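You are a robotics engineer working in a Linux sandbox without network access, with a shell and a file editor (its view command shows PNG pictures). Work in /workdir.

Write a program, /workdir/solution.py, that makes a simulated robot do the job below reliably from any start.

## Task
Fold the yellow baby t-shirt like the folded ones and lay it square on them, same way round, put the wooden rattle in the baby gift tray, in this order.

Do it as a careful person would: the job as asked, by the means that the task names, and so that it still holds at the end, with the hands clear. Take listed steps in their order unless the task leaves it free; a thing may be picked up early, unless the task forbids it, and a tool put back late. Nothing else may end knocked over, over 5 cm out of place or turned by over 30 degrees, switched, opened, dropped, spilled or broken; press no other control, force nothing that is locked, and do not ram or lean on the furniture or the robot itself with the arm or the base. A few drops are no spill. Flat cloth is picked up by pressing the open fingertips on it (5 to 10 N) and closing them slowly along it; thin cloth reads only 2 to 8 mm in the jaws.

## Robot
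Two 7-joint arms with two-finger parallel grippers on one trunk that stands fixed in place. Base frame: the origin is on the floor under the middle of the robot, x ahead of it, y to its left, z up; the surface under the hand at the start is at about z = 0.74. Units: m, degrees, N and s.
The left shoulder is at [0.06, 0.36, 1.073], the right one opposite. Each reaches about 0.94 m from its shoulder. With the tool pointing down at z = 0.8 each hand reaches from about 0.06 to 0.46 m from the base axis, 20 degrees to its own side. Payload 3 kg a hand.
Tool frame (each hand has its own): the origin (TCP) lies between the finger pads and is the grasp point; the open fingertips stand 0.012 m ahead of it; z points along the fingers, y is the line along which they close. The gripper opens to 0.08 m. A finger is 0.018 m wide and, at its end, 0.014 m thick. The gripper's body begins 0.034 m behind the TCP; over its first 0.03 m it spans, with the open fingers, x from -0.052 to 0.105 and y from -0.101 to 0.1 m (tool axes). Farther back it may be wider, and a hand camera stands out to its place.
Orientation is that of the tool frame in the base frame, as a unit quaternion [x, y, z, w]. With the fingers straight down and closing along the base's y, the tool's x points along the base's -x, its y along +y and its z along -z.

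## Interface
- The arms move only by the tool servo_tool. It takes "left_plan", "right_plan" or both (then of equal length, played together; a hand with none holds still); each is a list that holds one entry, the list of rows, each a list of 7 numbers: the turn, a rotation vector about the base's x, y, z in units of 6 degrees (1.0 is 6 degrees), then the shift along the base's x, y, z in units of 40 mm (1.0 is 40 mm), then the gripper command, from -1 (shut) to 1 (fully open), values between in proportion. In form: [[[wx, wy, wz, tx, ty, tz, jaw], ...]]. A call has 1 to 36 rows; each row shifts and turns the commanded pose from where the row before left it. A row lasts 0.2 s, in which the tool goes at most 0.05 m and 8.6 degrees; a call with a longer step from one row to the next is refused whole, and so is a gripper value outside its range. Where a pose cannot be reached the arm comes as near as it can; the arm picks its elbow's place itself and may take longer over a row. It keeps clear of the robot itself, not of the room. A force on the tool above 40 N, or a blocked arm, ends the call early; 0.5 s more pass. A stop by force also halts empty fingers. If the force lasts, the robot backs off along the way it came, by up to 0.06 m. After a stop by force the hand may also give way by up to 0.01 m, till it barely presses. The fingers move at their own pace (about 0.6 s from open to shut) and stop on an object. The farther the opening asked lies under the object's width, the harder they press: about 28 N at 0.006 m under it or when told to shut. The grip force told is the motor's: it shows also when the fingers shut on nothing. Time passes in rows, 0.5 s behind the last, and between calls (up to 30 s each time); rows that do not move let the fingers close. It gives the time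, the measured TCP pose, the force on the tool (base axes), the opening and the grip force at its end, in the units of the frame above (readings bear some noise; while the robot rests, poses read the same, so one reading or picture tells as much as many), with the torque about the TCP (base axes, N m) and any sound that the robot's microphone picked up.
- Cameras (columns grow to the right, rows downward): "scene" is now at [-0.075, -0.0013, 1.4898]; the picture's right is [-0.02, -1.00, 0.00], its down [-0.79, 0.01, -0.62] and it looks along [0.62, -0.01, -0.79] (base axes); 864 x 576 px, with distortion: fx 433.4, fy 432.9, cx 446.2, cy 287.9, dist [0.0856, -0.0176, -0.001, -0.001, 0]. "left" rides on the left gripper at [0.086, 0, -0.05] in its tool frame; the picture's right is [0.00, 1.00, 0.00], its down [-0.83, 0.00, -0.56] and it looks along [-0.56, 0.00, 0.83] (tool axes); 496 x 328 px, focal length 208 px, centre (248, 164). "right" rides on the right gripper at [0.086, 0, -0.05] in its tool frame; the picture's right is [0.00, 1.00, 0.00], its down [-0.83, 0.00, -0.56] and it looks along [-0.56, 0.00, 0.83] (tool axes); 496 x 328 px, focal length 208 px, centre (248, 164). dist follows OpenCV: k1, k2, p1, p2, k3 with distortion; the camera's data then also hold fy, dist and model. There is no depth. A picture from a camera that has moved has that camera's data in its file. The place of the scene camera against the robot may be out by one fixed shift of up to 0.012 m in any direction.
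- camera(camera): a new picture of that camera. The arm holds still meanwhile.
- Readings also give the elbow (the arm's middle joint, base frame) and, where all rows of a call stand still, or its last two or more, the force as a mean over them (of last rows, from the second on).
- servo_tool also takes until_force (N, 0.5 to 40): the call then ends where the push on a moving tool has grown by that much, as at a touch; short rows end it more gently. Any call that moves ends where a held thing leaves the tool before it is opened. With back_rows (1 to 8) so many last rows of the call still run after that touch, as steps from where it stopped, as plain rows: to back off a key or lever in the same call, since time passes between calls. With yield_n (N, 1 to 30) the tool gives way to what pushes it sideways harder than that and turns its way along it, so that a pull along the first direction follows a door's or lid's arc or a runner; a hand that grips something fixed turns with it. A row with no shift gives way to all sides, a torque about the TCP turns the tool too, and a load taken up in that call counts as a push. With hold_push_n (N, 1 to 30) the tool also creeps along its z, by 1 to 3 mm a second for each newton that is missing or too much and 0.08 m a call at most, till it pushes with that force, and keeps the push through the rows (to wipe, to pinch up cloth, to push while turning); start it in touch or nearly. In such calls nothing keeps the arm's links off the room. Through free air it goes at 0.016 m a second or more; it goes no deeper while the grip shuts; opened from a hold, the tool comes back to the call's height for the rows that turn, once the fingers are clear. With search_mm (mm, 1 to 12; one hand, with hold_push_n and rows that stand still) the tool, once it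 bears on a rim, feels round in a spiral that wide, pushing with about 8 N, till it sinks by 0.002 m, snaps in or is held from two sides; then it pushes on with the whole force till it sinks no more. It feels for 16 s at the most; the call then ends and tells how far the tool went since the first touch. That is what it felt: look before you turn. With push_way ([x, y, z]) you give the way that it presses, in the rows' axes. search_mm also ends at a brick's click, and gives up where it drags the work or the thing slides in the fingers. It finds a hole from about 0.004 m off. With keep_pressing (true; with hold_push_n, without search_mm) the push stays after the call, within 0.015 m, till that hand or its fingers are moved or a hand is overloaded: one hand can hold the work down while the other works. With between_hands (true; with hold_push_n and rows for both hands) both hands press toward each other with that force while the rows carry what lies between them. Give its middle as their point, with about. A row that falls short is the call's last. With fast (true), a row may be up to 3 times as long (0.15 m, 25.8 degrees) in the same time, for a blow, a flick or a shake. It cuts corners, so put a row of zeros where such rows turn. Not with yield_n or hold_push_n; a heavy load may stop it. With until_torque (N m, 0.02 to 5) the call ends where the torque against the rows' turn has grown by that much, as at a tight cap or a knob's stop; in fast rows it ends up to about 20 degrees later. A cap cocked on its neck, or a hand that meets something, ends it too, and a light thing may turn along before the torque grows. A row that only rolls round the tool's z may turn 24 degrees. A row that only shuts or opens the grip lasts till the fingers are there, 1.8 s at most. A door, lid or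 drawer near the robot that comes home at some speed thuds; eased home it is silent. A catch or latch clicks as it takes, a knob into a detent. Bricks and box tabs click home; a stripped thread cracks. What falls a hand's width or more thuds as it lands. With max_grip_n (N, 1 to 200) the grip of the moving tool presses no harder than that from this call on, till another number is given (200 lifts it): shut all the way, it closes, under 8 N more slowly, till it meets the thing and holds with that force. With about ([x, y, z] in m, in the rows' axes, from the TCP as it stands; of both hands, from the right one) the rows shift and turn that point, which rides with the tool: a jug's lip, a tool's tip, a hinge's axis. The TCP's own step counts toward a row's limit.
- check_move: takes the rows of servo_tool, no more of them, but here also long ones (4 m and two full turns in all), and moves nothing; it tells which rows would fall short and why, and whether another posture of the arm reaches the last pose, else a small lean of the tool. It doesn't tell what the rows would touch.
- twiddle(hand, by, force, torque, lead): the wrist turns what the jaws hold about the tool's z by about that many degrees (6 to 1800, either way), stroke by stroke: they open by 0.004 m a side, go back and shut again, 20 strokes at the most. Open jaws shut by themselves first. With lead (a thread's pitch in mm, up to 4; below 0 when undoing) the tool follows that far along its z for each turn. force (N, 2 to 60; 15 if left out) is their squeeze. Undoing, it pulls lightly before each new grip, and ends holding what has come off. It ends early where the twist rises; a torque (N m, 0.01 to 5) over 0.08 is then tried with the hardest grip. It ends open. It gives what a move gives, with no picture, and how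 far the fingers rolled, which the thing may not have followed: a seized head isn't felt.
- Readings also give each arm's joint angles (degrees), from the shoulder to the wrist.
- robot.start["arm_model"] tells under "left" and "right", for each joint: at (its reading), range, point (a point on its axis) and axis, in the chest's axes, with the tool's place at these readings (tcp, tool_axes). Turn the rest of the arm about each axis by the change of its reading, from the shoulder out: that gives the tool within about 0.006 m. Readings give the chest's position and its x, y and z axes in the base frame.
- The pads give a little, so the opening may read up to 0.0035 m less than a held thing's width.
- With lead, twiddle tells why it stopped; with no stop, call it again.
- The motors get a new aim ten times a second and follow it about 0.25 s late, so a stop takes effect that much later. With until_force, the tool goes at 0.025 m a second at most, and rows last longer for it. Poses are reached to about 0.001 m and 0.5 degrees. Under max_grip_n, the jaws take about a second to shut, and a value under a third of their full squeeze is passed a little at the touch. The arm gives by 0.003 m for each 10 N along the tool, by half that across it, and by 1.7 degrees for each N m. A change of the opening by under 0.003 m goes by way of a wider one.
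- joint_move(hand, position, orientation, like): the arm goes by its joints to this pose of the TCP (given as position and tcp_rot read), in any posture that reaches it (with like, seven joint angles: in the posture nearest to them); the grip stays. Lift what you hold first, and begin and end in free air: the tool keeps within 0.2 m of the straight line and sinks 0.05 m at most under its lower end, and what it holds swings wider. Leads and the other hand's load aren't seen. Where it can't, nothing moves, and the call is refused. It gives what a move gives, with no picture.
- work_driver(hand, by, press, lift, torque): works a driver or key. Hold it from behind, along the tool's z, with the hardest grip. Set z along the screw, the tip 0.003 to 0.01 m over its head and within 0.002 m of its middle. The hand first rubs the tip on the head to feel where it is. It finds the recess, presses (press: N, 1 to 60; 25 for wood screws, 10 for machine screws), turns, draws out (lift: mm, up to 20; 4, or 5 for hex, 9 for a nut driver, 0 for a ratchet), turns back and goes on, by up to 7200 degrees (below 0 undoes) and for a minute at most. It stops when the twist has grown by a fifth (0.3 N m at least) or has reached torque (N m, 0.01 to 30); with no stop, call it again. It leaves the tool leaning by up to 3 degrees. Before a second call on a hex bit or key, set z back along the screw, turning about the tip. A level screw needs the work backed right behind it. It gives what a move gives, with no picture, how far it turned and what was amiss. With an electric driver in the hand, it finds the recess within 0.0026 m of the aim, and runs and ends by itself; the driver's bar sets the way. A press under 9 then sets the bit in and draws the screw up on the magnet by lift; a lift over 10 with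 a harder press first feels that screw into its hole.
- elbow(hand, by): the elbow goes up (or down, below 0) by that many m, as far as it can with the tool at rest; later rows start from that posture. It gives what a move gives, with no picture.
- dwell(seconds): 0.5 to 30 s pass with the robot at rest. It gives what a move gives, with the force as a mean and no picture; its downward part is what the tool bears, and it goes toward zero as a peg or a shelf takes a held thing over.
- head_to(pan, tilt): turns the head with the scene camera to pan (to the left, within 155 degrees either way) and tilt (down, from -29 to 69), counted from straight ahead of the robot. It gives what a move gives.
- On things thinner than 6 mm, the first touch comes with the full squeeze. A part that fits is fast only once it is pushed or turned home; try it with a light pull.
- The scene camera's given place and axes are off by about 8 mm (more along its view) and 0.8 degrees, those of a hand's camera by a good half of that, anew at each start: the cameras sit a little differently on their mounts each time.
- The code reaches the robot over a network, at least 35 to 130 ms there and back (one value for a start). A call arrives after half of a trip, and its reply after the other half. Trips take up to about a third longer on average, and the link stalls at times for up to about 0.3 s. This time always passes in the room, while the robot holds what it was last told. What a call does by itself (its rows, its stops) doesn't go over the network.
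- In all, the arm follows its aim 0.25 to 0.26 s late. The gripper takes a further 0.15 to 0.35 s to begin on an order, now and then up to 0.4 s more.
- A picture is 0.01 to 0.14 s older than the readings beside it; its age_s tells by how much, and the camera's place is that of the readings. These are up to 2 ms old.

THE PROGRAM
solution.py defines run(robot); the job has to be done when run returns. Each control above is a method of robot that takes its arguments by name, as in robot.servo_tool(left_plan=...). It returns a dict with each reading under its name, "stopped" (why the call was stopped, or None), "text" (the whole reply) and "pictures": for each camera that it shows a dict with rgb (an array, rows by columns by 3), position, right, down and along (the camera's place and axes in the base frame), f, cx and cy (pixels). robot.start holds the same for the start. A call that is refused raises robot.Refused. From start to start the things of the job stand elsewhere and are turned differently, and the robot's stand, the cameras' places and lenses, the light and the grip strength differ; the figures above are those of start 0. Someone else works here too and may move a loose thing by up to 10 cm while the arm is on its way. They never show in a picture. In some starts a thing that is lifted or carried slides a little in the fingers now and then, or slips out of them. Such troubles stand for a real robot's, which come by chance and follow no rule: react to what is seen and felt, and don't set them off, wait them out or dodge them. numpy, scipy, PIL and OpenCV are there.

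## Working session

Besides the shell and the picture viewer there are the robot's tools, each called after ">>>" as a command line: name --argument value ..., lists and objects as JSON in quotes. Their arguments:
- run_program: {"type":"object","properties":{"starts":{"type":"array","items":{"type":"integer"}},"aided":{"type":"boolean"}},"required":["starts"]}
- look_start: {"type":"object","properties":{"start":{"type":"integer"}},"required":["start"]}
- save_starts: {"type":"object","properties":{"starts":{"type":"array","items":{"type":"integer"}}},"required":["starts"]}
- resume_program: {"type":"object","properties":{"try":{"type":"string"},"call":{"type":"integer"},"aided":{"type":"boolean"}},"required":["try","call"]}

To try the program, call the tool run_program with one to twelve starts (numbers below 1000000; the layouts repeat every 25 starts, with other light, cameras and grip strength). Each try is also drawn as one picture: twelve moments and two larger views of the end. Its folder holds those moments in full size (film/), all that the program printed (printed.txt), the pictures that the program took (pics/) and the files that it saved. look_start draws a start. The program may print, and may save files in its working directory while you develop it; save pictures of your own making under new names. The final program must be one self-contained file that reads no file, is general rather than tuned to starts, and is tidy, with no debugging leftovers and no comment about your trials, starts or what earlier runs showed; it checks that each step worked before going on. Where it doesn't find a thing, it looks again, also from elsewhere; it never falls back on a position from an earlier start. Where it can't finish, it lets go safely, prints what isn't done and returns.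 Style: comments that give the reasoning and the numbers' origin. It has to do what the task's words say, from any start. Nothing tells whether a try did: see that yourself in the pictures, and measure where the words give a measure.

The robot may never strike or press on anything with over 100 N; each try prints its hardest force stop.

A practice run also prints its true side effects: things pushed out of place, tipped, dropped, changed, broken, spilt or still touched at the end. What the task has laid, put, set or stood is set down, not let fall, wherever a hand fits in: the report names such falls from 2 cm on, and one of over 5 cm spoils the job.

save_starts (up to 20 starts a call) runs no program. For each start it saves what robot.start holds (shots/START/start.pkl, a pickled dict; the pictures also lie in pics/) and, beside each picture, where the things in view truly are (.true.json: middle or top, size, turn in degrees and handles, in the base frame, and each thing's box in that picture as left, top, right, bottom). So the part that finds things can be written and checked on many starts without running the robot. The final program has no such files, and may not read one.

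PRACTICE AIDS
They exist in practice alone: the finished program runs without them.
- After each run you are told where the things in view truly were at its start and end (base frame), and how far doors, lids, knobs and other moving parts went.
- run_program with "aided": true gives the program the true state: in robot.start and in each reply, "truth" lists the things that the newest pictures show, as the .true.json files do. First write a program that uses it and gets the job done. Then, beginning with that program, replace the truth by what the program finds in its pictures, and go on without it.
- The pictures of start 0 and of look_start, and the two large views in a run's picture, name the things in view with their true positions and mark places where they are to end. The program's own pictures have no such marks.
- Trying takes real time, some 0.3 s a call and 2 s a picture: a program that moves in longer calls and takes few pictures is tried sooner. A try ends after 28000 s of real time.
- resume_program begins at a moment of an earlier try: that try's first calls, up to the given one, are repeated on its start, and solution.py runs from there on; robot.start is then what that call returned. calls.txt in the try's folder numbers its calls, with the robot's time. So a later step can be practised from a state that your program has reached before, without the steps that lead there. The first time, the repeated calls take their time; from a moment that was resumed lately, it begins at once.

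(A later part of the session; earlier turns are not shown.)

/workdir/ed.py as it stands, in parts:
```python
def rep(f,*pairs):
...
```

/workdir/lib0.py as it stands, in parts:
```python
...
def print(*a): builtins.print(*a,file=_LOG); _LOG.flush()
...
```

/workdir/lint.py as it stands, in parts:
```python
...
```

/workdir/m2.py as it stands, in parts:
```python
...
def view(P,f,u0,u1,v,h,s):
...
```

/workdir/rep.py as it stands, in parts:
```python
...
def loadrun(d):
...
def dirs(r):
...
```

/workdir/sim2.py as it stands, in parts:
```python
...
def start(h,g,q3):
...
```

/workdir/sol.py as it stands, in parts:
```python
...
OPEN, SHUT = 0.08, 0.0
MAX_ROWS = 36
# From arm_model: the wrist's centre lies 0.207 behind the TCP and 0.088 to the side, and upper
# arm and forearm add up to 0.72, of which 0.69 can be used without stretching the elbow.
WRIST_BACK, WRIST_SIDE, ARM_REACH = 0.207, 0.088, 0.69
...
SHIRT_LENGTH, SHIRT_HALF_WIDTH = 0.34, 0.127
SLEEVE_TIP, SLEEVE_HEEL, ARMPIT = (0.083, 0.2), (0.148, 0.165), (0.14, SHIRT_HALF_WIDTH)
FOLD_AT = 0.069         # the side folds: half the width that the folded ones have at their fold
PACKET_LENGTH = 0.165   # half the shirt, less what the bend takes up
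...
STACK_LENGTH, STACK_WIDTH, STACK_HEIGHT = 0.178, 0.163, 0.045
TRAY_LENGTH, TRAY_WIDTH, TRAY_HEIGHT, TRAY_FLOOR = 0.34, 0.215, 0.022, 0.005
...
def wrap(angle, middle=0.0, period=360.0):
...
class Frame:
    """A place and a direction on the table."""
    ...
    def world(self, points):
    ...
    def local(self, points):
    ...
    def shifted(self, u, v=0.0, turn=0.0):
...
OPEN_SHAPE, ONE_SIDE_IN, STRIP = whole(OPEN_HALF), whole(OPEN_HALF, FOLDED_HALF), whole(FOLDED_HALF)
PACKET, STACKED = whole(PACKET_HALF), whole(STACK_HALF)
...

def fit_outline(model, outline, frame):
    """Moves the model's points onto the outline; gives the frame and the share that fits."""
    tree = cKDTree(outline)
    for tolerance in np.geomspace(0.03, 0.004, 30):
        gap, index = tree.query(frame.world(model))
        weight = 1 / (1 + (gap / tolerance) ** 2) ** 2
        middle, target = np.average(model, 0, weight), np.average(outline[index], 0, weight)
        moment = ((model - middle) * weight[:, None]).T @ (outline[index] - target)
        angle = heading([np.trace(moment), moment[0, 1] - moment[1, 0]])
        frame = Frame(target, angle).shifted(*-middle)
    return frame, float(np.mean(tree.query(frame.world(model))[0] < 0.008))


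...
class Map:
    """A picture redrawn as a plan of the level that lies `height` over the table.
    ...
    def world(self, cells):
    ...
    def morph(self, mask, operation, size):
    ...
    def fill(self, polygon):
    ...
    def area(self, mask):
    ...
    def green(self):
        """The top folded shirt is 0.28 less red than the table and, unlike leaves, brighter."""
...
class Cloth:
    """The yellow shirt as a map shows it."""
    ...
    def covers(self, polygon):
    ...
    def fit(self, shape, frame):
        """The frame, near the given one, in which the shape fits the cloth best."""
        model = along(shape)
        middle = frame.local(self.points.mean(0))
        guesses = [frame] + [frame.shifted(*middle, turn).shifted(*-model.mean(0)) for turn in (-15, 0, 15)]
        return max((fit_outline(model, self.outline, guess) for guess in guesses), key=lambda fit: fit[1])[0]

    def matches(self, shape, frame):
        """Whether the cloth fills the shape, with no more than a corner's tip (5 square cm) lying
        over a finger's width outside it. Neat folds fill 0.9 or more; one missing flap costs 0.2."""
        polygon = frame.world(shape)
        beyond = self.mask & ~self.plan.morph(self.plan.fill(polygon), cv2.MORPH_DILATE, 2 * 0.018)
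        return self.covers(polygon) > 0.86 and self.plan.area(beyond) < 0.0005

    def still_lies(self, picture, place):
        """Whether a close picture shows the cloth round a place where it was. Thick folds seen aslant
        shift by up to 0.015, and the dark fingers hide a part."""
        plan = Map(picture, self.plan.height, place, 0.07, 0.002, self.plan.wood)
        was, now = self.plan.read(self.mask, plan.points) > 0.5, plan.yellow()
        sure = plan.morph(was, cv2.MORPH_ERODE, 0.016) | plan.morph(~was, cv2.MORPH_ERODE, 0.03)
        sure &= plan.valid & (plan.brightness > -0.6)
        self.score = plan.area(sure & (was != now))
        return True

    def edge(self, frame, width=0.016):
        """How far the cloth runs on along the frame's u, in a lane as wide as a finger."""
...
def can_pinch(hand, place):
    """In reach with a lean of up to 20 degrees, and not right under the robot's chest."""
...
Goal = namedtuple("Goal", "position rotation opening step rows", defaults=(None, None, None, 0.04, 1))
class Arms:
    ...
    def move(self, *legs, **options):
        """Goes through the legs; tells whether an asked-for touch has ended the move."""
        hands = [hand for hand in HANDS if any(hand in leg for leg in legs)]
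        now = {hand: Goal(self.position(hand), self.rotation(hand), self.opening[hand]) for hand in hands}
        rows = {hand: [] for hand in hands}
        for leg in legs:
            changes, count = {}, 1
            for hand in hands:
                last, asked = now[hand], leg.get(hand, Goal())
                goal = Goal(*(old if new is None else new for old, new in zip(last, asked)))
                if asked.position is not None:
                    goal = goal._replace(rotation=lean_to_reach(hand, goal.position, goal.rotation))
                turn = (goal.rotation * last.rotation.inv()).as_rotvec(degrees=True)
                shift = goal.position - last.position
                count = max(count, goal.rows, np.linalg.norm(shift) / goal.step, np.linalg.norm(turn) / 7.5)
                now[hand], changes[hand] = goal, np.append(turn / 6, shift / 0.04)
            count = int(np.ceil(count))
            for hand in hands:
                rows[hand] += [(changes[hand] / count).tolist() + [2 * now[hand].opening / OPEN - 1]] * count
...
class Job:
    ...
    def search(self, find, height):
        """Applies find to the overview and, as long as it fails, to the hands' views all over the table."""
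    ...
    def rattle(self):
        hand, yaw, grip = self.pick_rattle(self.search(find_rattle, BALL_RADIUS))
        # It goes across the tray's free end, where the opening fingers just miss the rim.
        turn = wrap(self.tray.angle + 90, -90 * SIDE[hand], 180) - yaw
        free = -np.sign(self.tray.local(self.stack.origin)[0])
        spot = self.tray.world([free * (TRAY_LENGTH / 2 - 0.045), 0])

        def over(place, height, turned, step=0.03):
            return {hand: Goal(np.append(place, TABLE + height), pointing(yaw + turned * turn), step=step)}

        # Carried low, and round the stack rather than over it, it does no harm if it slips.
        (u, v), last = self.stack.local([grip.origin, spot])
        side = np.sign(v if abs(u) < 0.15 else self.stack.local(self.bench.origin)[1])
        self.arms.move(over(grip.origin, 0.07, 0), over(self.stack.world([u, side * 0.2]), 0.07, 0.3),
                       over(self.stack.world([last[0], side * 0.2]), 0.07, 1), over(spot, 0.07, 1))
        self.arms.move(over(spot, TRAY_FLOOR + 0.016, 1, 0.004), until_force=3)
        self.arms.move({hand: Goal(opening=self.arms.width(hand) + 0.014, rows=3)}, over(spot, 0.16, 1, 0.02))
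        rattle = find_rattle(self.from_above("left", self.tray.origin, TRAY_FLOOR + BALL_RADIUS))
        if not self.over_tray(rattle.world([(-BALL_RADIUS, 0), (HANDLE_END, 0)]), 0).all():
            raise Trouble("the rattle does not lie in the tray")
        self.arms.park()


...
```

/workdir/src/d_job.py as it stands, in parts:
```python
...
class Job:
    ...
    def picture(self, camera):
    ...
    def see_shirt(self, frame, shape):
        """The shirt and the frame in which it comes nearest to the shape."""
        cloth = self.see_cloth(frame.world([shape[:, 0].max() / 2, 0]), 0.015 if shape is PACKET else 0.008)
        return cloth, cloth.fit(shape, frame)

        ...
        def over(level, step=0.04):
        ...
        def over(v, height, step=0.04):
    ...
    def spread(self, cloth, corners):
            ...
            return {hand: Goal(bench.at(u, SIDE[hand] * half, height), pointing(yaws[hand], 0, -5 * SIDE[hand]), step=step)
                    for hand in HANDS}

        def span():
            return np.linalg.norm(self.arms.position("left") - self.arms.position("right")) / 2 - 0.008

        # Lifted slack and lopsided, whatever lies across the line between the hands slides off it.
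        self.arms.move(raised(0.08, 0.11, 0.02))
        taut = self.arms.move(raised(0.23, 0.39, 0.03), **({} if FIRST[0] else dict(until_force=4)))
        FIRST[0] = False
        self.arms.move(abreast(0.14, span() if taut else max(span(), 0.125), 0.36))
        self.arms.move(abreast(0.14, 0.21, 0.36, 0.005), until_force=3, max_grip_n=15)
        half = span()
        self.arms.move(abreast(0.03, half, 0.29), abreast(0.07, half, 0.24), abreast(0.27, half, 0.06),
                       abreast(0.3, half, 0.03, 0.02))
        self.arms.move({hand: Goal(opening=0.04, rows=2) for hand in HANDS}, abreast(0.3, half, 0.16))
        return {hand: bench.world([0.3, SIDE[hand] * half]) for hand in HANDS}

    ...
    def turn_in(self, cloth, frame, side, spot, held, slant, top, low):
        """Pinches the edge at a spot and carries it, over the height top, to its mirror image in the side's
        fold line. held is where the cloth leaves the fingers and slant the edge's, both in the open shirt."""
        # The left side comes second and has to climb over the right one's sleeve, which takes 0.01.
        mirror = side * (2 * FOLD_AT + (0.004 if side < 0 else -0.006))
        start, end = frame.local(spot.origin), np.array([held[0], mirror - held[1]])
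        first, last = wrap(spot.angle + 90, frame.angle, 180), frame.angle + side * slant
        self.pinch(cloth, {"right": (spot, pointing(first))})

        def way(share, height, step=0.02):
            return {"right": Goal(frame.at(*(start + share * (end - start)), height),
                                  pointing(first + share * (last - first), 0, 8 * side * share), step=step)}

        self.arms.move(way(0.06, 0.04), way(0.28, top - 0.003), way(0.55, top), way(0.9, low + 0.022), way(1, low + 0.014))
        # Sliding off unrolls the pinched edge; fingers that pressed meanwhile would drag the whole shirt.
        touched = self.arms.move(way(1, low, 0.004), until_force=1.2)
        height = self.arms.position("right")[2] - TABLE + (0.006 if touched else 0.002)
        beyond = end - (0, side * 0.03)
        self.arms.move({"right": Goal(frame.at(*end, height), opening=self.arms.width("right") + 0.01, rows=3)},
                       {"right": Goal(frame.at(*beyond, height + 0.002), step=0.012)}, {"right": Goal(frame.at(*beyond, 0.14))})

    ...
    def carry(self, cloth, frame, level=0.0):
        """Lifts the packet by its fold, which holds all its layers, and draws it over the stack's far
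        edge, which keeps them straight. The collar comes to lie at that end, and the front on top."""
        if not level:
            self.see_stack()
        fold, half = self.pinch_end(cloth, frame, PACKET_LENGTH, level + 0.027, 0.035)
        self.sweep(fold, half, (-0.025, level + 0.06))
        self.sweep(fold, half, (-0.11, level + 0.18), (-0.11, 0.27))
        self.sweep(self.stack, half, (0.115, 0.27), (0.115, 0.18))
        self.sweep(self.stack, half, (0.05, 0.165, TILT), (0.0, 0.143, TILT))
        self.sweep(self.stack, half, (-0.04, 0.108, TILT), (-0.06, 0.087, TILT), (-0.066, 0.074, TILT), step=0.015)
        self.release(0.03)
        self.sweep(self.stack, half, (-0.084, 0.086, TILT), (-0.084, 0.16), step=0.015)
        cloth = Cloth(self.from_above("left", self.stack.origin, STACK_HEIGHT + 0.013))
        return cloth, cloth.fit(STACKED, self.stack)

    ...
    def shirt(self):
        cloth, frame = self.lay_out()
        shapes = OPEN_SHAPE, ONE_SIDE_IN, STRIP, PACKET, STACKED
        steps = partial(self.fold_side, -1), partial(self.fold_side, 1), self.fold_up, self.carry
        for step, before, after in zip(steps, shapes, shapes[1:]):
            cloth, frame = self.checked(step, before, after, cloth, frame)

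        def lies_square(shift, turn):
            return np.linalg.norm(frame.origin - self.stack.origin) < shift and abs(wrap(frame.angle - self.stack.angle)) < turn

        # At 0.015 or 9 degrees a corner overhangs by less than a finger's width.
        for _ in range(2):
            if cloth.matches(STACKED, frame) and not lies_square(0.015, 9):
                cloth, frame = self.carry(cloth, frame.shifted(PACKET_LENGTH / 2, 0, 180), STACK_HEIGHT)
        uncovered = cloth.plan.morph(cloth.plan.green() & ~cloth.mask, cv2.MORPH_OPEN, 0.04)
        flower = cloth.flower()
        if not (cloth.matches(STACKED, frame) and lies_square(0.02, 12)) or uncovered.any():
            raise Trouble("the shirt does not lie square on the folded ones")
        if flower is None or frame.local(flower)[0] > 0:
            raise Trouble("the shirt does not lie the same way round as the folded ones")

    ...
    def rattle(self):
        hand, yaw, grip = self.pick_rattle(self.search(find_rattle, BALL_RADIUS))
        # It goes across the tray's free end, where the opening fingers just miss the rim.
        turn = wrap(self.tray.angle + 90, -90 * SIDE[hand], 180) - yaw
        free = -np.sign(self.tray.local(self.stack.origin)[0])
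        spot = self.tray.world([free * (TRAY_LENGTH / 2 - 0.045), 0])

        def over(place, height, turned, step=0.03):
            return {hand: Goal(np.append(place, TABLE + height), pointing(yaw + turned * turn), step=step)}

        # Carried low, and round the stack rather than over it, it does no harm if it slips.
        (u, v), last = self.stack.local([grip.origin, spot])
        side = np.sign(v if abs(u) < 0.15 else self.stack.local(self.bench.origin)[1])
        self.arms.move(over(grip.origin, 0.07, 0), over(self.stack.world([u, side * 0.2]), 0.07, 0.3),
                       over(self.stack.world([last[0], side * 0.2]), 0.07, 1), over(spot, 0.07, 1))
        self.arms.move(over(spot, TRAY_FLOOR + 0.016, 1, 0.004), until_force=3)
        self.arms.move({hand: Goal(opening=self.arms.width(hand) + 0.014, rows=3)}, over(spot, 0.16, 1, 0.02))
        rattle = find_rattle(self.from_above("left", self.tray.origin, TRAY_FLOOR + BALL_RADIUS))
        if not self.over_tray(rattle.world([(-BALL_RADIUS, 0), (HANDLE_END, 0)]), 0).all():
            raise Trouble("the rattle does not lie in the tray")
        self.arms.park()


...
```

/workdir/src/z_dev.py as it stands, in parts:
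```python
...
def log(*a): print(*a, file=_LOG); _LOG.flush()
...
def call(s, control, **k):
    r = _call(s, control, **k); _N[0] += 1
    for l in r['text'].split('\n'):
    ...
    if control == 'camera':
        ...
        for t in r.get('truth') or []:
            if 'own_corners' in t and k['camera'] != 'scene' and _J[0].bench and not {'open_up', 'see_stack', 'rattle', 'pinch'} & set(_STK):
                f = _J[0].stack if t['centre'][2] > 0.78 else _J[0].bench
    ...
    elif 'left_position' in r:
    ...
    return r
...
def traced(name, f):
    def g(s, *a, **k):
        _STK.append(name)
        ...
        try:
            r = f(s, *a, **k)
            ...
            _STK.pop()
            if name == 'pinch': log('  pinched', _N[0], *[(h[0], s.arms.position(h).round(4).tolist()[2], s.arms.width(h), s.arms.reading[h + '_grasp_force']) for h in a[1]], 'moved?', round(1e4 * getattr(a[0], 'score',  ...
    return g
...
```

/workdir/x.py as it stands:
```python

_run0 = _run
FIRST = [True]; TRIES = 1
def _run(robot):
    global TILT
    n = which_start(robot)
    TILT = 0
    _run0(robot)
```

View /workdir/v/a.jpg

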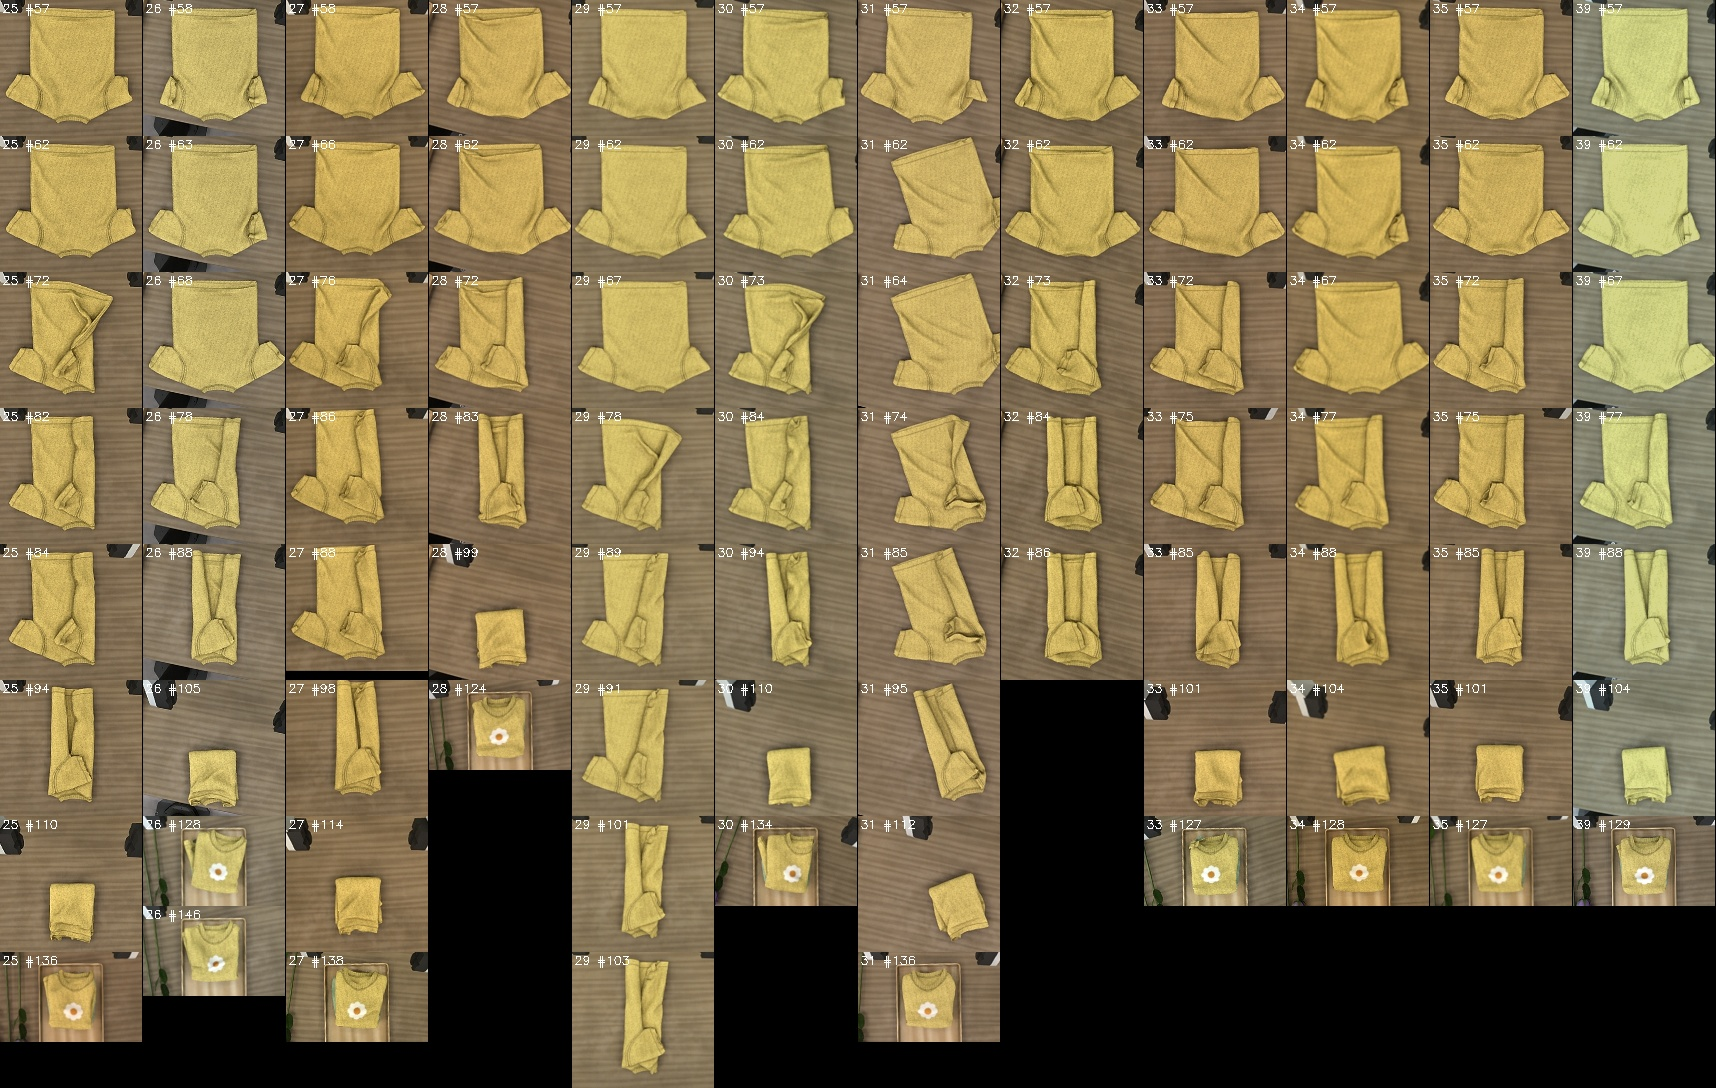

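View /workdir/v/c.jpg

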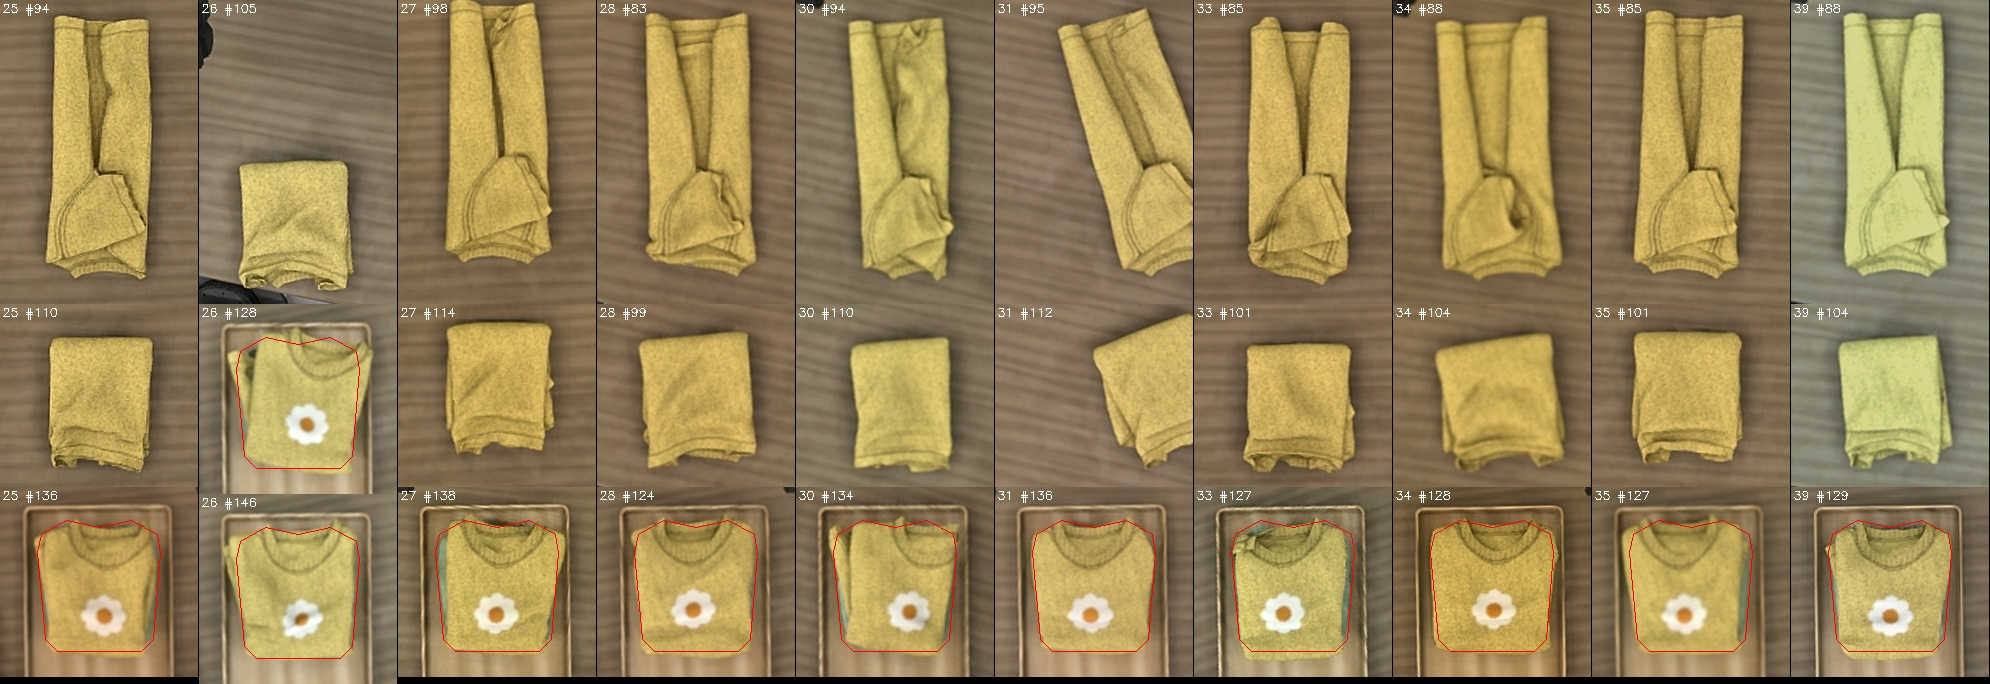

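```bash
cd /workdir && cat > t14.py <<'E'
# numbers behind Cloth.matches for each checking picture
from rep import *
def nums(c,shape,f):
    poly=f.world(shape)
    out=[c.plan.area(c.mask&~c.plan.morph(c.plan.fill(poly),cv2.MORPH_DILATE,2*m))*1e4 for m in (0.010,0.018)]
    return '%.2f/%.0f/%.0f/A%.0f'%(c.covers(poly),*out,c.area*1e4)
for d in dirs(sys.argv[1]):
    D=loadrun(d); f=Frame(*D['job']['bench']); st=Frame(*D['job']['stack']); o=[]
    for p in D['pics']:
        if p['cam']=='scene' or re.search('survey|open_up|see_stack|rattle|pinch',p['tag']) or p['n']<45: continue
        if p['cam']=='left':
            c=Cloth(Map(p['P'],STACK_HEIGHT+0.013,st.origin,0.3)); g=c.fit(STACKED,st)
            un=c.plan.morph(c.plan.green()&~c.mask,cv2.MORPH_OPEN,0.04)
            o.append('%d ST %s d%s a%.0f un%d'%(p['n'],nums(c,STACKED,g),np.round(st.local(g.origin)*1000),wrap(g.angle-st.angle),un.sum()))
            if un.any(): o.append(str(st.local(c.plan.points[un].mean(0))))
        else:
            c=Cloth(Map(p['P'],0.008,f.world([0.15,0]),0.3))
            n,s=('O',OPEN_SHAPE) if c.area>0.082 else ('1',ONE_SIDE_IN) if c.area>0.055 else ('S',STRIP) if c.area>0.032 else ('P',PACKET)
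            f=c.fit(s,f); o.append('%d %s %s'%(p['n'],n,nums(c,s,f)))
    print(d[-2:],' | '.join(o))
E
python3 t14.py 039; grep -A12 '> .* rattle' runs/039_start28/log.txt | cut -c1-230; tail -8 runs/039_start28/log.txt | cut -c1-230
```

```text
25 57 O 0.99/0/0/A932 | 62 O 0.99/0/0/A939 | 72 1 0.94/18/13/A681 | 82 1 0.96/0/0/A668 | 84 1 0.96/0/0/A674 | 94 S 0.95/0/0/A445 | 110 P 0.97/0/0/A231 | 136 ST 0.92/0/0/A237 d[-4.  6.] a-2 un0
26 58 O 0.93/0/0/A876 | 63 O 0.96/0/0/A904 | 68 O 0.99/3/0/A944 | 78 1 0.98/0/0/A689 | 88 S 0.97/0/0/A457 | 105 P 0.98/0/0/A238 | 128 ST 0.98/9/4/A272 d[ 0. -7.] a-11 un0 | 146 ST 0.98/1/0/A262 d[0. 3.] a4 un0
27 58 O 0.96/0/0/A896 | 66 O 0.99/0/0/A932 | 76 1 0.99/9/4/A708 | 86 1 0.98/0/0/A692 | 88 1 0.97/1/0/A690 | 98 S 0.94/0/0/A439 | 114 P 0.97/0/0/A232 | 138 ST 0.94/0/0/A243 d[ 0. -4.] a-7 un0
28 57 O 0.95/0/0/A883 | 62 O 0.98/0/0/A915 | 72 1 0.98/0/0/A684 | 83 S 0.98/0/0/A460 | 99 P 0.99/0/0/A244 | 124 ST 0.98/0/0/A265 d[-1.  3.] a-0 un0
29 57 O 0.94/0/0/A874 | 62 O 0.98/0/0/A918 | 67 O 0.98/0/0/A919 | 78 1 0.89/14/8/A644 | 89 1 0.90/0/0/A632 | 91 1 0.90/0/0/A630 | 101 S 0.83/0/0/A391 | 103 S 0.83/0/0/A391
30 57 O 0.98/0/0/A937 | 62 O 0.99/0/0/A938 | 73 1 0.91/18/12/A664 | 84 1 0.92/1/0/A649 | 94 S 0.88/1/0/A414 | 110 P 0.93/0/0/A222 | 134 ST 0.92/2/0/A243 d[0. 4.] a-6 un0
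31 57 O 0.97/0/0/A908 | 62 O 0.97/0/0/A894 | 64 O 0.97/0/0/A897 | 74 1 0.99/9/4/A713 | 85 1 0.99/0/0/A699 | 95 S 0.97/0/0/A461 | 112 P 0.98/0/0/A246 | 136 ST 0.97/0/0/A248 d[-0.  2.] a1 un0
32 57 O 0.96/0/0/A896 | 62 O 0.98/0/0/A917 | 73 1 0.99/1/0/A714 | 84 S 0.99/22/8/A528 | 86 S 0.99/21/8/A528
33 57 O 0.95/0/0/A876 | 62 O 0.97/0/0/A909 | 72 1 0.97/0/0/A682 | 75 1 0.97/1/0/A687 | 85 S 0.94/0/0/A443 | 101 P 0.98/0/0/A233 | 127 ST 0.91/0/0/A238 d[-7.  3.] a8 un0
34 57 O 0.92/0/0/A858 | 62 O 0.96/0/0/A895 | 67 O 1.00/3/0/A949 | 77 1 1.00/0/0/A718 | 88 S 1.00/2/0/A501 | 104 P 0.97/10/1/A255 | 128 ST 1.00/0/0/A270 d[-1. -1.] a-1 un0
35 57 O 0.96/0/0/A900 | 62 O 0.99/0/0/A935 | 72 1 1.00/0/0/A706 | 75 1 0.99/0/0/A706 | 85 S 0.97/0/0/A459 | 101 P 0.98/0/0/A239 | 127 ST 0.97/0/0/A255 d[2. 8.] a5 un0
39 57 O 0.93/0/0/A878 | 62 O 0.97/0/0/A908 | 67 O 1.00/3/0/A951 | 77 1 0.99/0/0/A707 | 88 S 0.95/0/0/A446 | 104 P 0.96/0/0/A225 | 129 ST 0.94/0/0/A243 d[-6. -2.] a1 un1655 | [0.19594662 0.22312408]
> 124 rattle
   . 125 t 247.4 rattle | l [0.45 0.5  1.04] F[-0.9, -0.8, -0.3] w0.08 g0.0 q[-18, -21, -2, 146, -1, 55, -19]
   . 127 t 251.2 rattle | l [0.848 0.131 0.899] F[-1.3, 0.1, -0.4] w0.08 g0.1 q[9, 57, 12, 60, -13, 51, -12]
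   . 129 t 252.7 rattle | l [0.833 0.132 0.822] F[-0.2, -0.5, -0.6] w0.08 g0.2 q[10, 63, 11, 60, -13, 49, -12]
   . 131 t 254.0 rattle | l [0.839 0.129 0.785] F[1.3, -0.5, 0.6] w0.065 g0.0 q[10, 66, 11, 60, -14, 41, -11]
   . 132 t 255.6 rattle | l [0.839 0.128 0.761] F[-0.3, -0.4, 0.2] w0.0399 g0.0 q[10, 69, 10, 59, -14, 39, -12]
   . 133 t 256.9 rattle | l [0.839 0.128 0.761] F[-0.3, -0.3, 0.3] w0.0166 g37.8 q[10, 69, 10, 59, -14, 39, -12]
  TXT 134 left hand out of reach, approached as far as the arm can: row 11 (row 11: the arm is stretched; short by 0.028 m and 2.0 degrees)
   . 134 t 259.8 rattle | l [ 0.813 -0.098  0.81 ] F[-0.4, -0.6, 0.3] w0.0166 g38.3 q[29, 84, 8, 29, -10, 41, -15]
TROUBLE 134 rattle the left hand has not got to its goal
   . 135 t 262.2  | l [ 0.814 -0.099  0.779] F[-0.2, -0.4, 1.7] w0.0165 g38.4 q[28, 81, 3, 49, -13, 2, -8]
TROUBLE 135  stopped in row 10 (left hand): the force on the tool passed its limit at 40 N (the readings are from after the stop); the commanded pose is now the measured one
   . 136 t 263.6  | l [ 0.813 -0.099  0.777] F[0.1, 0.7, -0.1] w0.0305 g0.1 q[28, 81, 3, 49, -13, 2, -8] | r [ 0.45  -0.499  1.041] F[-0.2, 0.2, 0.1] w0.0799 g0.0 q[-20, -21, 0, 146, 0, 56, -19]
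TROUBLE 134 rattle the left hand has not got to its goal
   . 135 t 262.2  | l [ 0.814 -0.099  0.779] F[-0.2, -0.4, 1.7] w0.0165 g38.4 q[28, 81, 3, 49, -13, 2, -8]
TROUBLE 135  stopped in row 10 (left hand): the force on the tool passed its limit at 40 N (the readings are from after the stop); the commanded pose is now the measured one
   . 136 t 263.6  | l [ 0.813 -0.099  0.777] F[0.1, 0.7, -0.1] w0.0305 g0.1 q[28, 81, 3, 49, -13, 2, -8] | r [ 0.45  -0.499  1.041] F[-0.2, 0.2, 0.1] w0.0799 g0.0 q[-20, -21, 0, 146, 0, 56, -19]
   . 137 t 265.1  | l [ 0.813 -0.099  0.901] F[-0.3, 1.1, 0.1] w0.0305 g0.1 q[28, 62, 4, 66, -13, 4, -7]
   . 138 t 269.6  | l [0.449 0.501 1.038] F[-0.2, -0.1, 0.3] w0.0801 g0.0 q[-141, 37, 125, 144, -33, 64, 6]
   . 139 t 274.2 
END 139 real 1033
```

```bash
cd /workdir && grep -H "moved? 6" runs/039*/log.txt; cat > m4.py <<'E'
# chosen pictures large, in the frame of the open shirt, with the model and the hand's stops drawn
from m2 import *
s=int(sys.argv[2]); rows=[]
for spec in sys.argv[3:]:
    n,ks=spec.split(':'); ks=[int(k) for k in ks.split(',')]
    d=f'runs/{sys.argv[1]}_start{n}'; D=loadrun(d); f=Frame(*D['job']['bench']); ims=[]
    L=[(int(l.split()[1]),np.array(re.search(r'\| r \[([^\]]*)\]',l).group(1).split(),float)) for l in open(d+'/log.txt') if l.startswith('   .') and '| r [' in l]
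    for i,k in enumerate(ks):
        p=[p for p in D['pics'] if p['n']==k][0]
        if i==0: f=Cloth(Map(p['P'],0.008,f.world([0.15,0]),0.3)).fit(OPEN_SHAPE,f)
        im=view(p['P'],f,-0.02,0.36,0.21,0.008,s); px=lambda q:np.round(((0.36,0.21)-np.asarray(q))*s)[...,::-1].astype(np.int32)
        cv2.polylines(im,[px(OPEN_SHAPE),px(STRIP)],True,(0,0,255),1)
        for m,q in L:
            if k<m<(ks[i+1] if i+1<len(ks) else 0) and q[2]<0.79: cv2.circle(im,tuple(int(a) for a in px(f.local(q))),2,(255,0,0),-1)
        cv2.putText(im,'%s #%d'%(n,k),(2,12),0,0.4,(255,255,255),1); ims.append(im)
    rows.append(np.hstack(ims))
W=max(r.shape[1] for r in rows); cv2.imwrite('v/c.jpg',np.vstack([np.pad(r,((0,0),(0,W-r.shape[1]),(0,0))) for r in rows]))
E
python3 m4.py 039 850 25:62,72,82,94 29:67,78,89,101 30:62,73,84,94 32:62,73,84
```

```text
runs/039_start26/log.txt:  pinched 136 ('l', 0.8051, 0.0057, 17.7) ('r', 0.8046, 0.0065, 20.2) moved? 6
```

View /workdir/v/c.jpg

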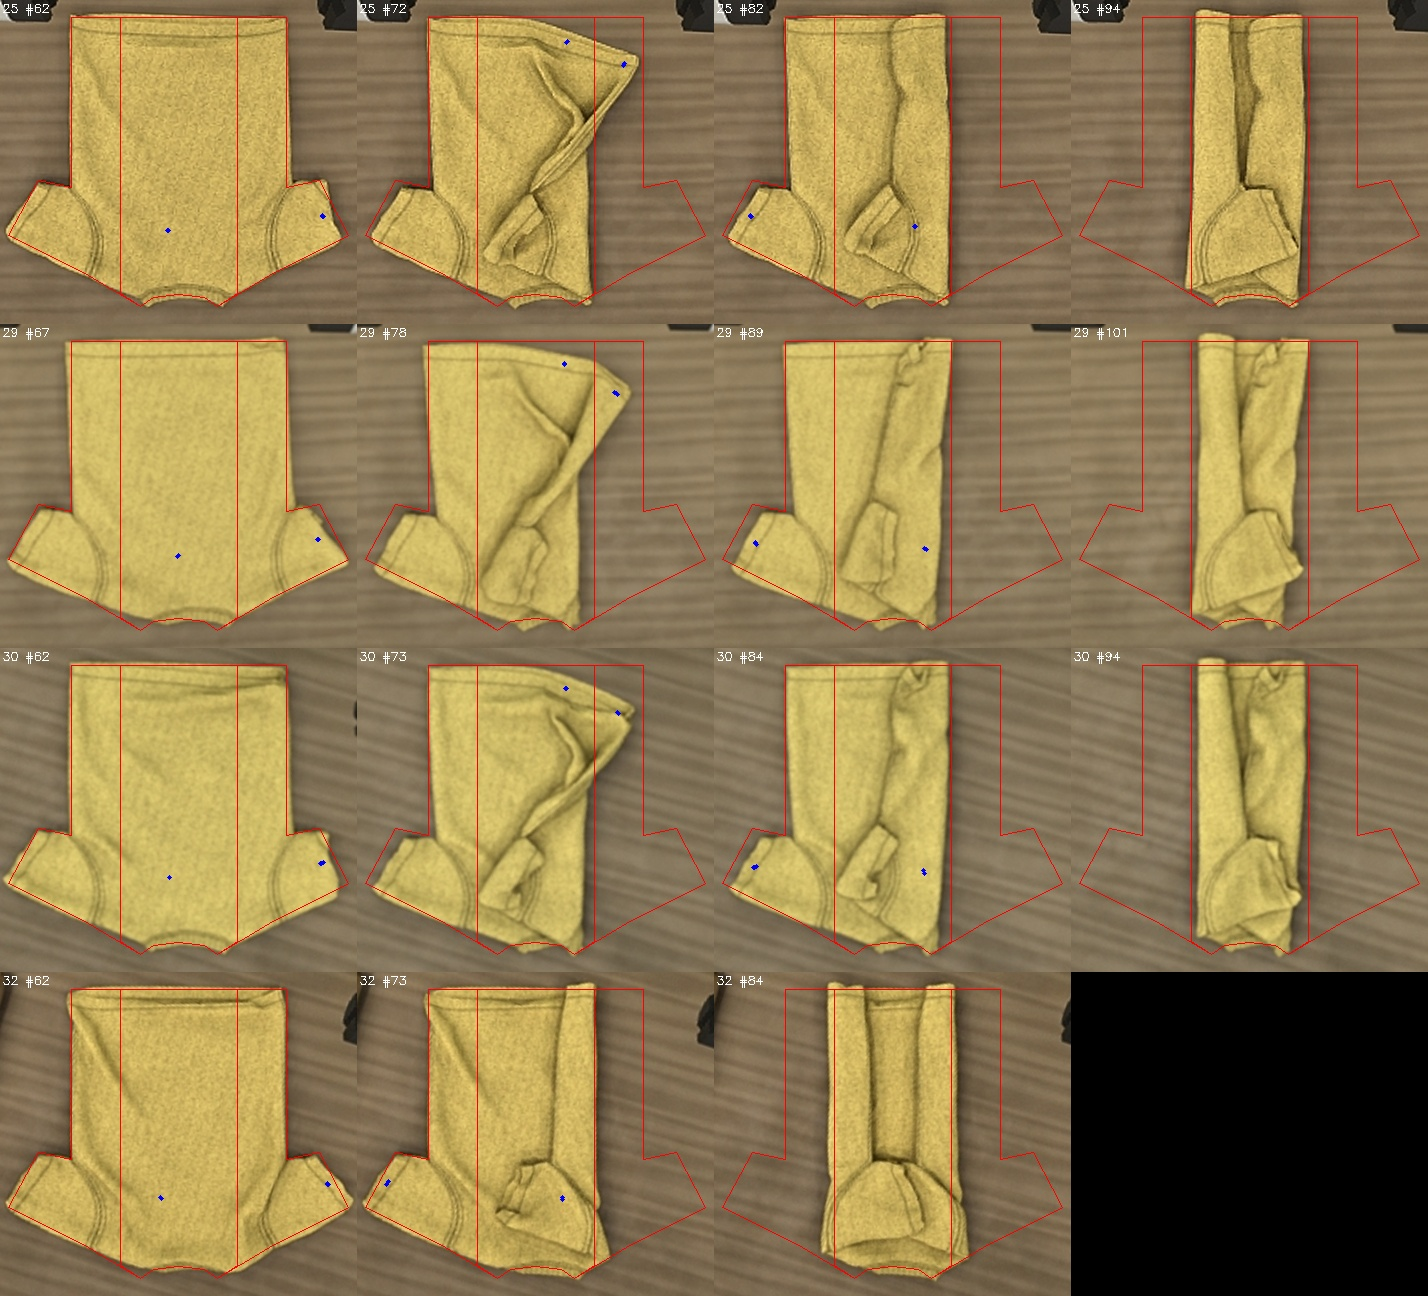

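```bash
cd /workdir && cp -r src old/src_039 && cat ed.py && cat > p.py <<'E'
from ed import rep
rep('a','FOLD_AT = 0.069 ','FOLD_AT = 0.073 ',
'MAX_ROWS = 36\n','MAX_ROWS = 36\nTRIES = 4\n',
'''def fit_outline(model, outline, frame):
    """Moves the model's points onto the outline; gives the frame and the share that fits."""''',
'''def fit_outline(model, outline, frame, finest=0.004):
    """Moves the model's points onto the outline, in the end heeding only those that lie within about
    finest of it. Gives the frame and the share that fits."""''',
'np.geomspace(0.03, 0.004, 30)','np.geomspace(0.03, finest, 30)')
rep('b','''        return max((fit_outline(model, self.outline, guess) for guess in guesses), key=lambda fit: fit[1])[0]
''','''        finest = 0.004 if shape[:, 1].max() > SHIRT_HALF_WIDTH else 0.02    # seams are exact, folds are not
        return max((fit_outline(model, self.outline, guess, finest) for guess in guesses), key=lambda fit: fit[1])[0]
''',
'''(5 square cm) lying
        over a finger's width outside it. Neat folds fill 0.9 or more; one missing flap costs 0.2."""''',
'''(6 square cm) lying
        over a finger's width outside it. A fold that lies a finger's width too deep costs 0.12."""''',
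'> 0.86 and self.plan.area(beyond) < 0.0005','> (0.86 if shape is OPEN_SHAPE else 0.78) and self.plan.area(beyond) < 0.0006',
'''        self.score = plan.area(sure & (was != now))
        return True
''','''        return plan.area(sure & (was != now)) < 0.0008
''')
rep('c','if asked.position is not None:','if asked.position is not None and asked.rotation is not None:')
rep('d','frame.world([shape[:, 0].max() / 2, 0])','frame.world((shape.min(0) + shape.max(0)) / 2)',
'''**({} if FIRST[0] else dict(until_force=4)))
        FIRST[0] = False
''','''until_force=4)
''',
'(0.05, 0.165, TILT), (0.0, 0.143, TILT))','(0.05, 0.165), (0.0, 0.143))',
'(-0.04, 0.108, TILT), (-0.06, 0.087, TILT), (-0.066, 0.074, TILT)','(-0.04, 0.108), (-0.06, 0.087), (-0.066, 0.074)',
'(-0.084, 0.086, TILT)','(-0.084, 0.086)',
('        # The left side comes second and has','        first, last = wrap(spot'),
'''        start, end = frame.local(spot.origin), np.array([held[0], side * 2 * FOLD_AT - held[1]])
''',
'''way(0.55, top), way(0.9, low + 0.022), way(1, low + 0.014))
''','''way(0.55, top), way(0.85, low + 0.02), {"right": Goal()})
        # The bite takes more cloth or less, so the rest of the way goes by where the fold has got to.
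        # A fold moves half as far as the edge that is pulled.
        with suppress(Trouble):
            lane = frame.shifted(held[0], side * 0.05, side * 90)
            depth = 0.05 + Cloth(Map(self.picture("right"), 0.012, lane.origin, 0.15, wood=cloth.plan.wood)).edge(lane, 0.03)
            end[1] += np.clip(0.15 * (start[1] - end[1]) - side * 2 * (depth - FOLD_AT), -0.022, 0.022)
        self.arms.move(way(1, low + 0.014))
''',
'''        uncovered = cloth.plan.morph(cloth.plan.green() & ~cloth.mask, cv2.MORPH_OPEN, 0.04)
''','''        around = cloth.plan.morph(cloth.mask, cv2.MORPH_DILATE, 0.12) & ~cloth.mask
        uncovered = cloth.plan.morph(cloth.plan.green() & around, cv2.MORPH_OPEN, 0.04)
''',
('        (u, v), last = self.stack.local([grip','        self.arms.move(over(spot, TRAY_FLOOR'),
'''        ends = np.clip(self.stack.local([grip.origin, spot])[:, :1], -0.17, 0.17)
        ways = [self.stack.world(np.hstack([ends, [[v], [v]]])) for v in (-0.17, 0.17)]
        # The bench's side is bare, so it is worth a detour if the arm reaches it.
        way = min(ways, key=lambda way: np.linalg.norm(way[0] - grip.origin) + np.linalg.norm(way[1] - self.bench.origin) / 2
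                  + (not can_pinch(hand, way[0])))
        self.arms.move(over(grip.origin, 0.07, 0), over(way[0], 0.07, 0.3), over(way[1], 0.07, 1), over(spot, 0.07, 1))
''')
E
python3 p.py && grep -n "def turn_in" -A32 src/d_job.py
```

```text
def rep(f,*pairs):
    f='src/'+{'a':'a_head','b':'b_see','c':'c_move','d':'d_job','z':'z_dev'}[f]+'.py'; s=open(f).read()
    for a,b in zip(pairs[::2],pairs[1::2]):
        if isinstance(a,tuple):
            assert s.count(a[0])==1,(a[0],s.count(a[0])); i=s.index(a[0]); j=s.index(a[1],i+1) if a[1] else len(s); s=s[:i]+b+s[j:]
        else:
            assert s.count(a)==1,(a,s.count(a)); s=s.replace(a,b)
    open(f,'w').write(s)
313:    def turn_in(self, cloth, frame, side, spot, held, slant, top, low):
314-        """Pinches the edge at a spot and carries it, over the height top, to its mirror image in the side's
315-        fold line. held is where the cloth leaves the fingers and slant the edge's, both in the open shirt."""
316-        start, end = frame.local(spot.origin), np.array([held[0], side * 2 * FOLD_AT - held[1]])
317-        first, last = wrap(spot.angle + 90, frame.angle, 180), frame.angle + side * slant
318-        self.pinch(cloth, {"right": (spot, pointing(first))})
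319-
320-        def way(share, height, step=0.02):
321-            return {"right": Goal(frame.at(*(start + share * (end - start)), height),
322-                                  pointing(first + share * (last - first), 0, 8 * side * share), step=step)}
323-
324-        self.arms.move(way(0.06, 0.04), way(0.28, top - 0.003), way(0.55, top), way(0.85, low + 0.02), {"right": Goal()})
325-        # The bite takes more cloth or less, so the rest of the way goes by where the fold has got to.
326-        # A fold moves half as far as the edge that is pulled.
327-        with suppress(Trouble):
328-            lane = frame.shifted(held[0], side * 0.05, side * 90)
329-            depth = 0.05 + Cloth(Map(self.picture("right"), 0.012, lane.origin, 0.15, wood=cloth.plan.wood)).edge(lane, 0.03)
330-            end[1] += np.clip(0.15 * (start[1] - end[1]) - side * 2 * (depth - FOLD_AT), -0.022, 0.022)
331-        self.arms.move(way(1, low + 0.014))
332-        # Sliding off unrolls the pinched edge; fingers that pressed meanwhile would drag the whole shirt.
333-        touched = self.arms.move(way(1, low, 0.004), until_force=1.2)
334-        height = self.arms.position("right")[2] - TABLE + (0.006 if touched else 0.002)
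335-        beyond = end - (0, side * 0.03)
336-        self.arms.move({"right": Goal(frame.at(*end, height), opening=self.arms.width("right") + 0.01, rows=3)},
337-                       {"right": Goal(frame.at(*beyond, height + 0.002), step=0.012)}, {"right": Goal(frame.at(*beyond, 0.14))})
338-
339-    def fold_side(self, side, cloth, frame):
340-        """Turns a side in by its cuff, and then its hem's corner if that has not come along."""
341-        shape = ONE_SIDE_IN if side < 0 else STRIP
342-        sleeve = find_sleeve(cloth, frame, side)[0].shifted(-0.06)
343-        spot = sleeve.shifted(cloth.edge(sleeve) - 0.013, 0, 180)
344-        # Laid 0.008 nearer to the collar, the sleeve keeps the side seam taut.
345-        self.turn_in(cloth, frame, side, spot, frame.local(spot.world([0.018, 0])) - (0.008, 0),
```

```bash
cd /workdir && cat > p.py <<'E'
from ed import rep
rep('d','lane = frame.shifted(held[0], side','lane = frame.shifted(held[0] - 0.005, side',
('        ends = np.clip(self.stack.local','        self.arms.move(over(spot, TRAY_FLOOR'),
'''        ends = np.clip(self.stack.local([grip.origin, spot])[:, 0], -0.18, 0.18)
        way = min((self.stack.world([(u, v) for u in ends]) for v in (-0.18, 0.18)),
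                  key=lambda way: (not can_pinch(hand, way[0]), np.linalg.norm(way[1] - self.bench.origin)))
        self.arms.move(over(grip.origin, 0.085, 0), over(way[0], 0.085, 0.3), over(way[1], 0.08, 1), over(spot, 0.07, 1))
'''.replace('XX',''),
'# Carried low, and round the stack rather than over it, it does no harm if it slips.','# It is carried low and round the stack, by the bare bench\'s side if the arm reaches that.')
rep('z',"{'open_up', 'see_stack', 'rattle', 'pinch'}","{'open_up', 'see_stack', 'rattle', 'pinch', 'turn_in'}",", 'moved?', round(1e4 * getattr(a[0], 'score', -1))","")
E
python3 p.py && sed -i "s/rattle|pinch'/rattle|pinch|turn_in'/" m2.py m3.py t14.py && echo "TRIES = 2" > x.py && bash mk.sh src/z_dev.py x.py && python3 lint.py sol.py; python3 t14.py 039 | grep -o "^..\|S [0-9][^|]*\|ST[^|]*" | tr '\n' ' '; cat ids.py mk.sh
```

```text
unused set()
unused methods []
lines 1137 longest 131
25 S 0.90/0/0/A445  ST 0.92/0/0/A237 d[-3.  3.] a-0 un0 26 S 0.93/0/0/A457  ST 0.98/8/3/A272 d[ 1. -8.] a-8 un0  ST 0.98/0/0/A262 d[1. 4.] a5 un0 27 S 0.89/0/0/A440  ST 0.94/0/0/A243 d[ 1. -6.] a-6 un0 28 S 0.93/0/0/A460  ST 0.99/0/0/A265 d[0. 3.] a1 un0 29 S 0.79/0/0/A391  S 0.79/0/0/A391 30 S 0.84/0/0/A414  ST 0.92/1/0/A243 d[ 2. -1.] a-3 un0 31 S 0.93/0/0/A462  ST 0.97/0/0/A248 d[-0.  2.] a1 un0 32 S 0.99/3/0/A528  S 0.99/2/0/A527 33 S 0.89/0/0/A444  ST 0.91/0/0/A238 d[-7.  3.] a2 un0 34 S 0.99/0/0/A501  ST 1.00/0/0/A270 d[-0. -0.] a-1 un0 35 S 0.92/0/0/A458  ST 0.97/0/0/A255 d[ 2. 10.] a3 un0 39 S 0.90/0/0/A446  ST 0.94/0/0/A243 d[-5. -1.] a-1 un1655  import pickle,glob,numpy as np,re
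P={}
for d in sorted(glob.glob('shots/*'),key=lambda d:int(d[6:])):
    s=pickle.load(open(d+'/start.pkl','rb')); p=s['pictures']['scene']
    P[int(d[6:])]=[round(float(x),4) for x in list(s['left_position'])+list(s['right_position'])+[p['f']/1000,p['cx']/1000,p['cy']/1000]]
z=open('src/z_dev.py').read(); z=z[:z.index('_POS = ')]+'_POS = %r\n'%P+'''def which_start(robot):
    c = robot.start['pictures']['scene']
    p = np.concatenate([robot.start['left_position'], robot.start['right_position'], [c['f'] / 1000, c['cx'] / 1000, c['cy'] / 1000]])
    return min(_POS, key=lambda n: np.abs(p - _POS[n]).sum())
'''
open('src/z_dev.py','w').write(z)
for n in (0,25,1,26): print(n,P[n])
cd /workdir; cat src/a_head.py src/b_see.py src/c_move.py src/d_job.py > sol.py; cat sol.py "$@" > solution.py; python3 -c "import ast;ast.parse(open('solution.py').read())"
```

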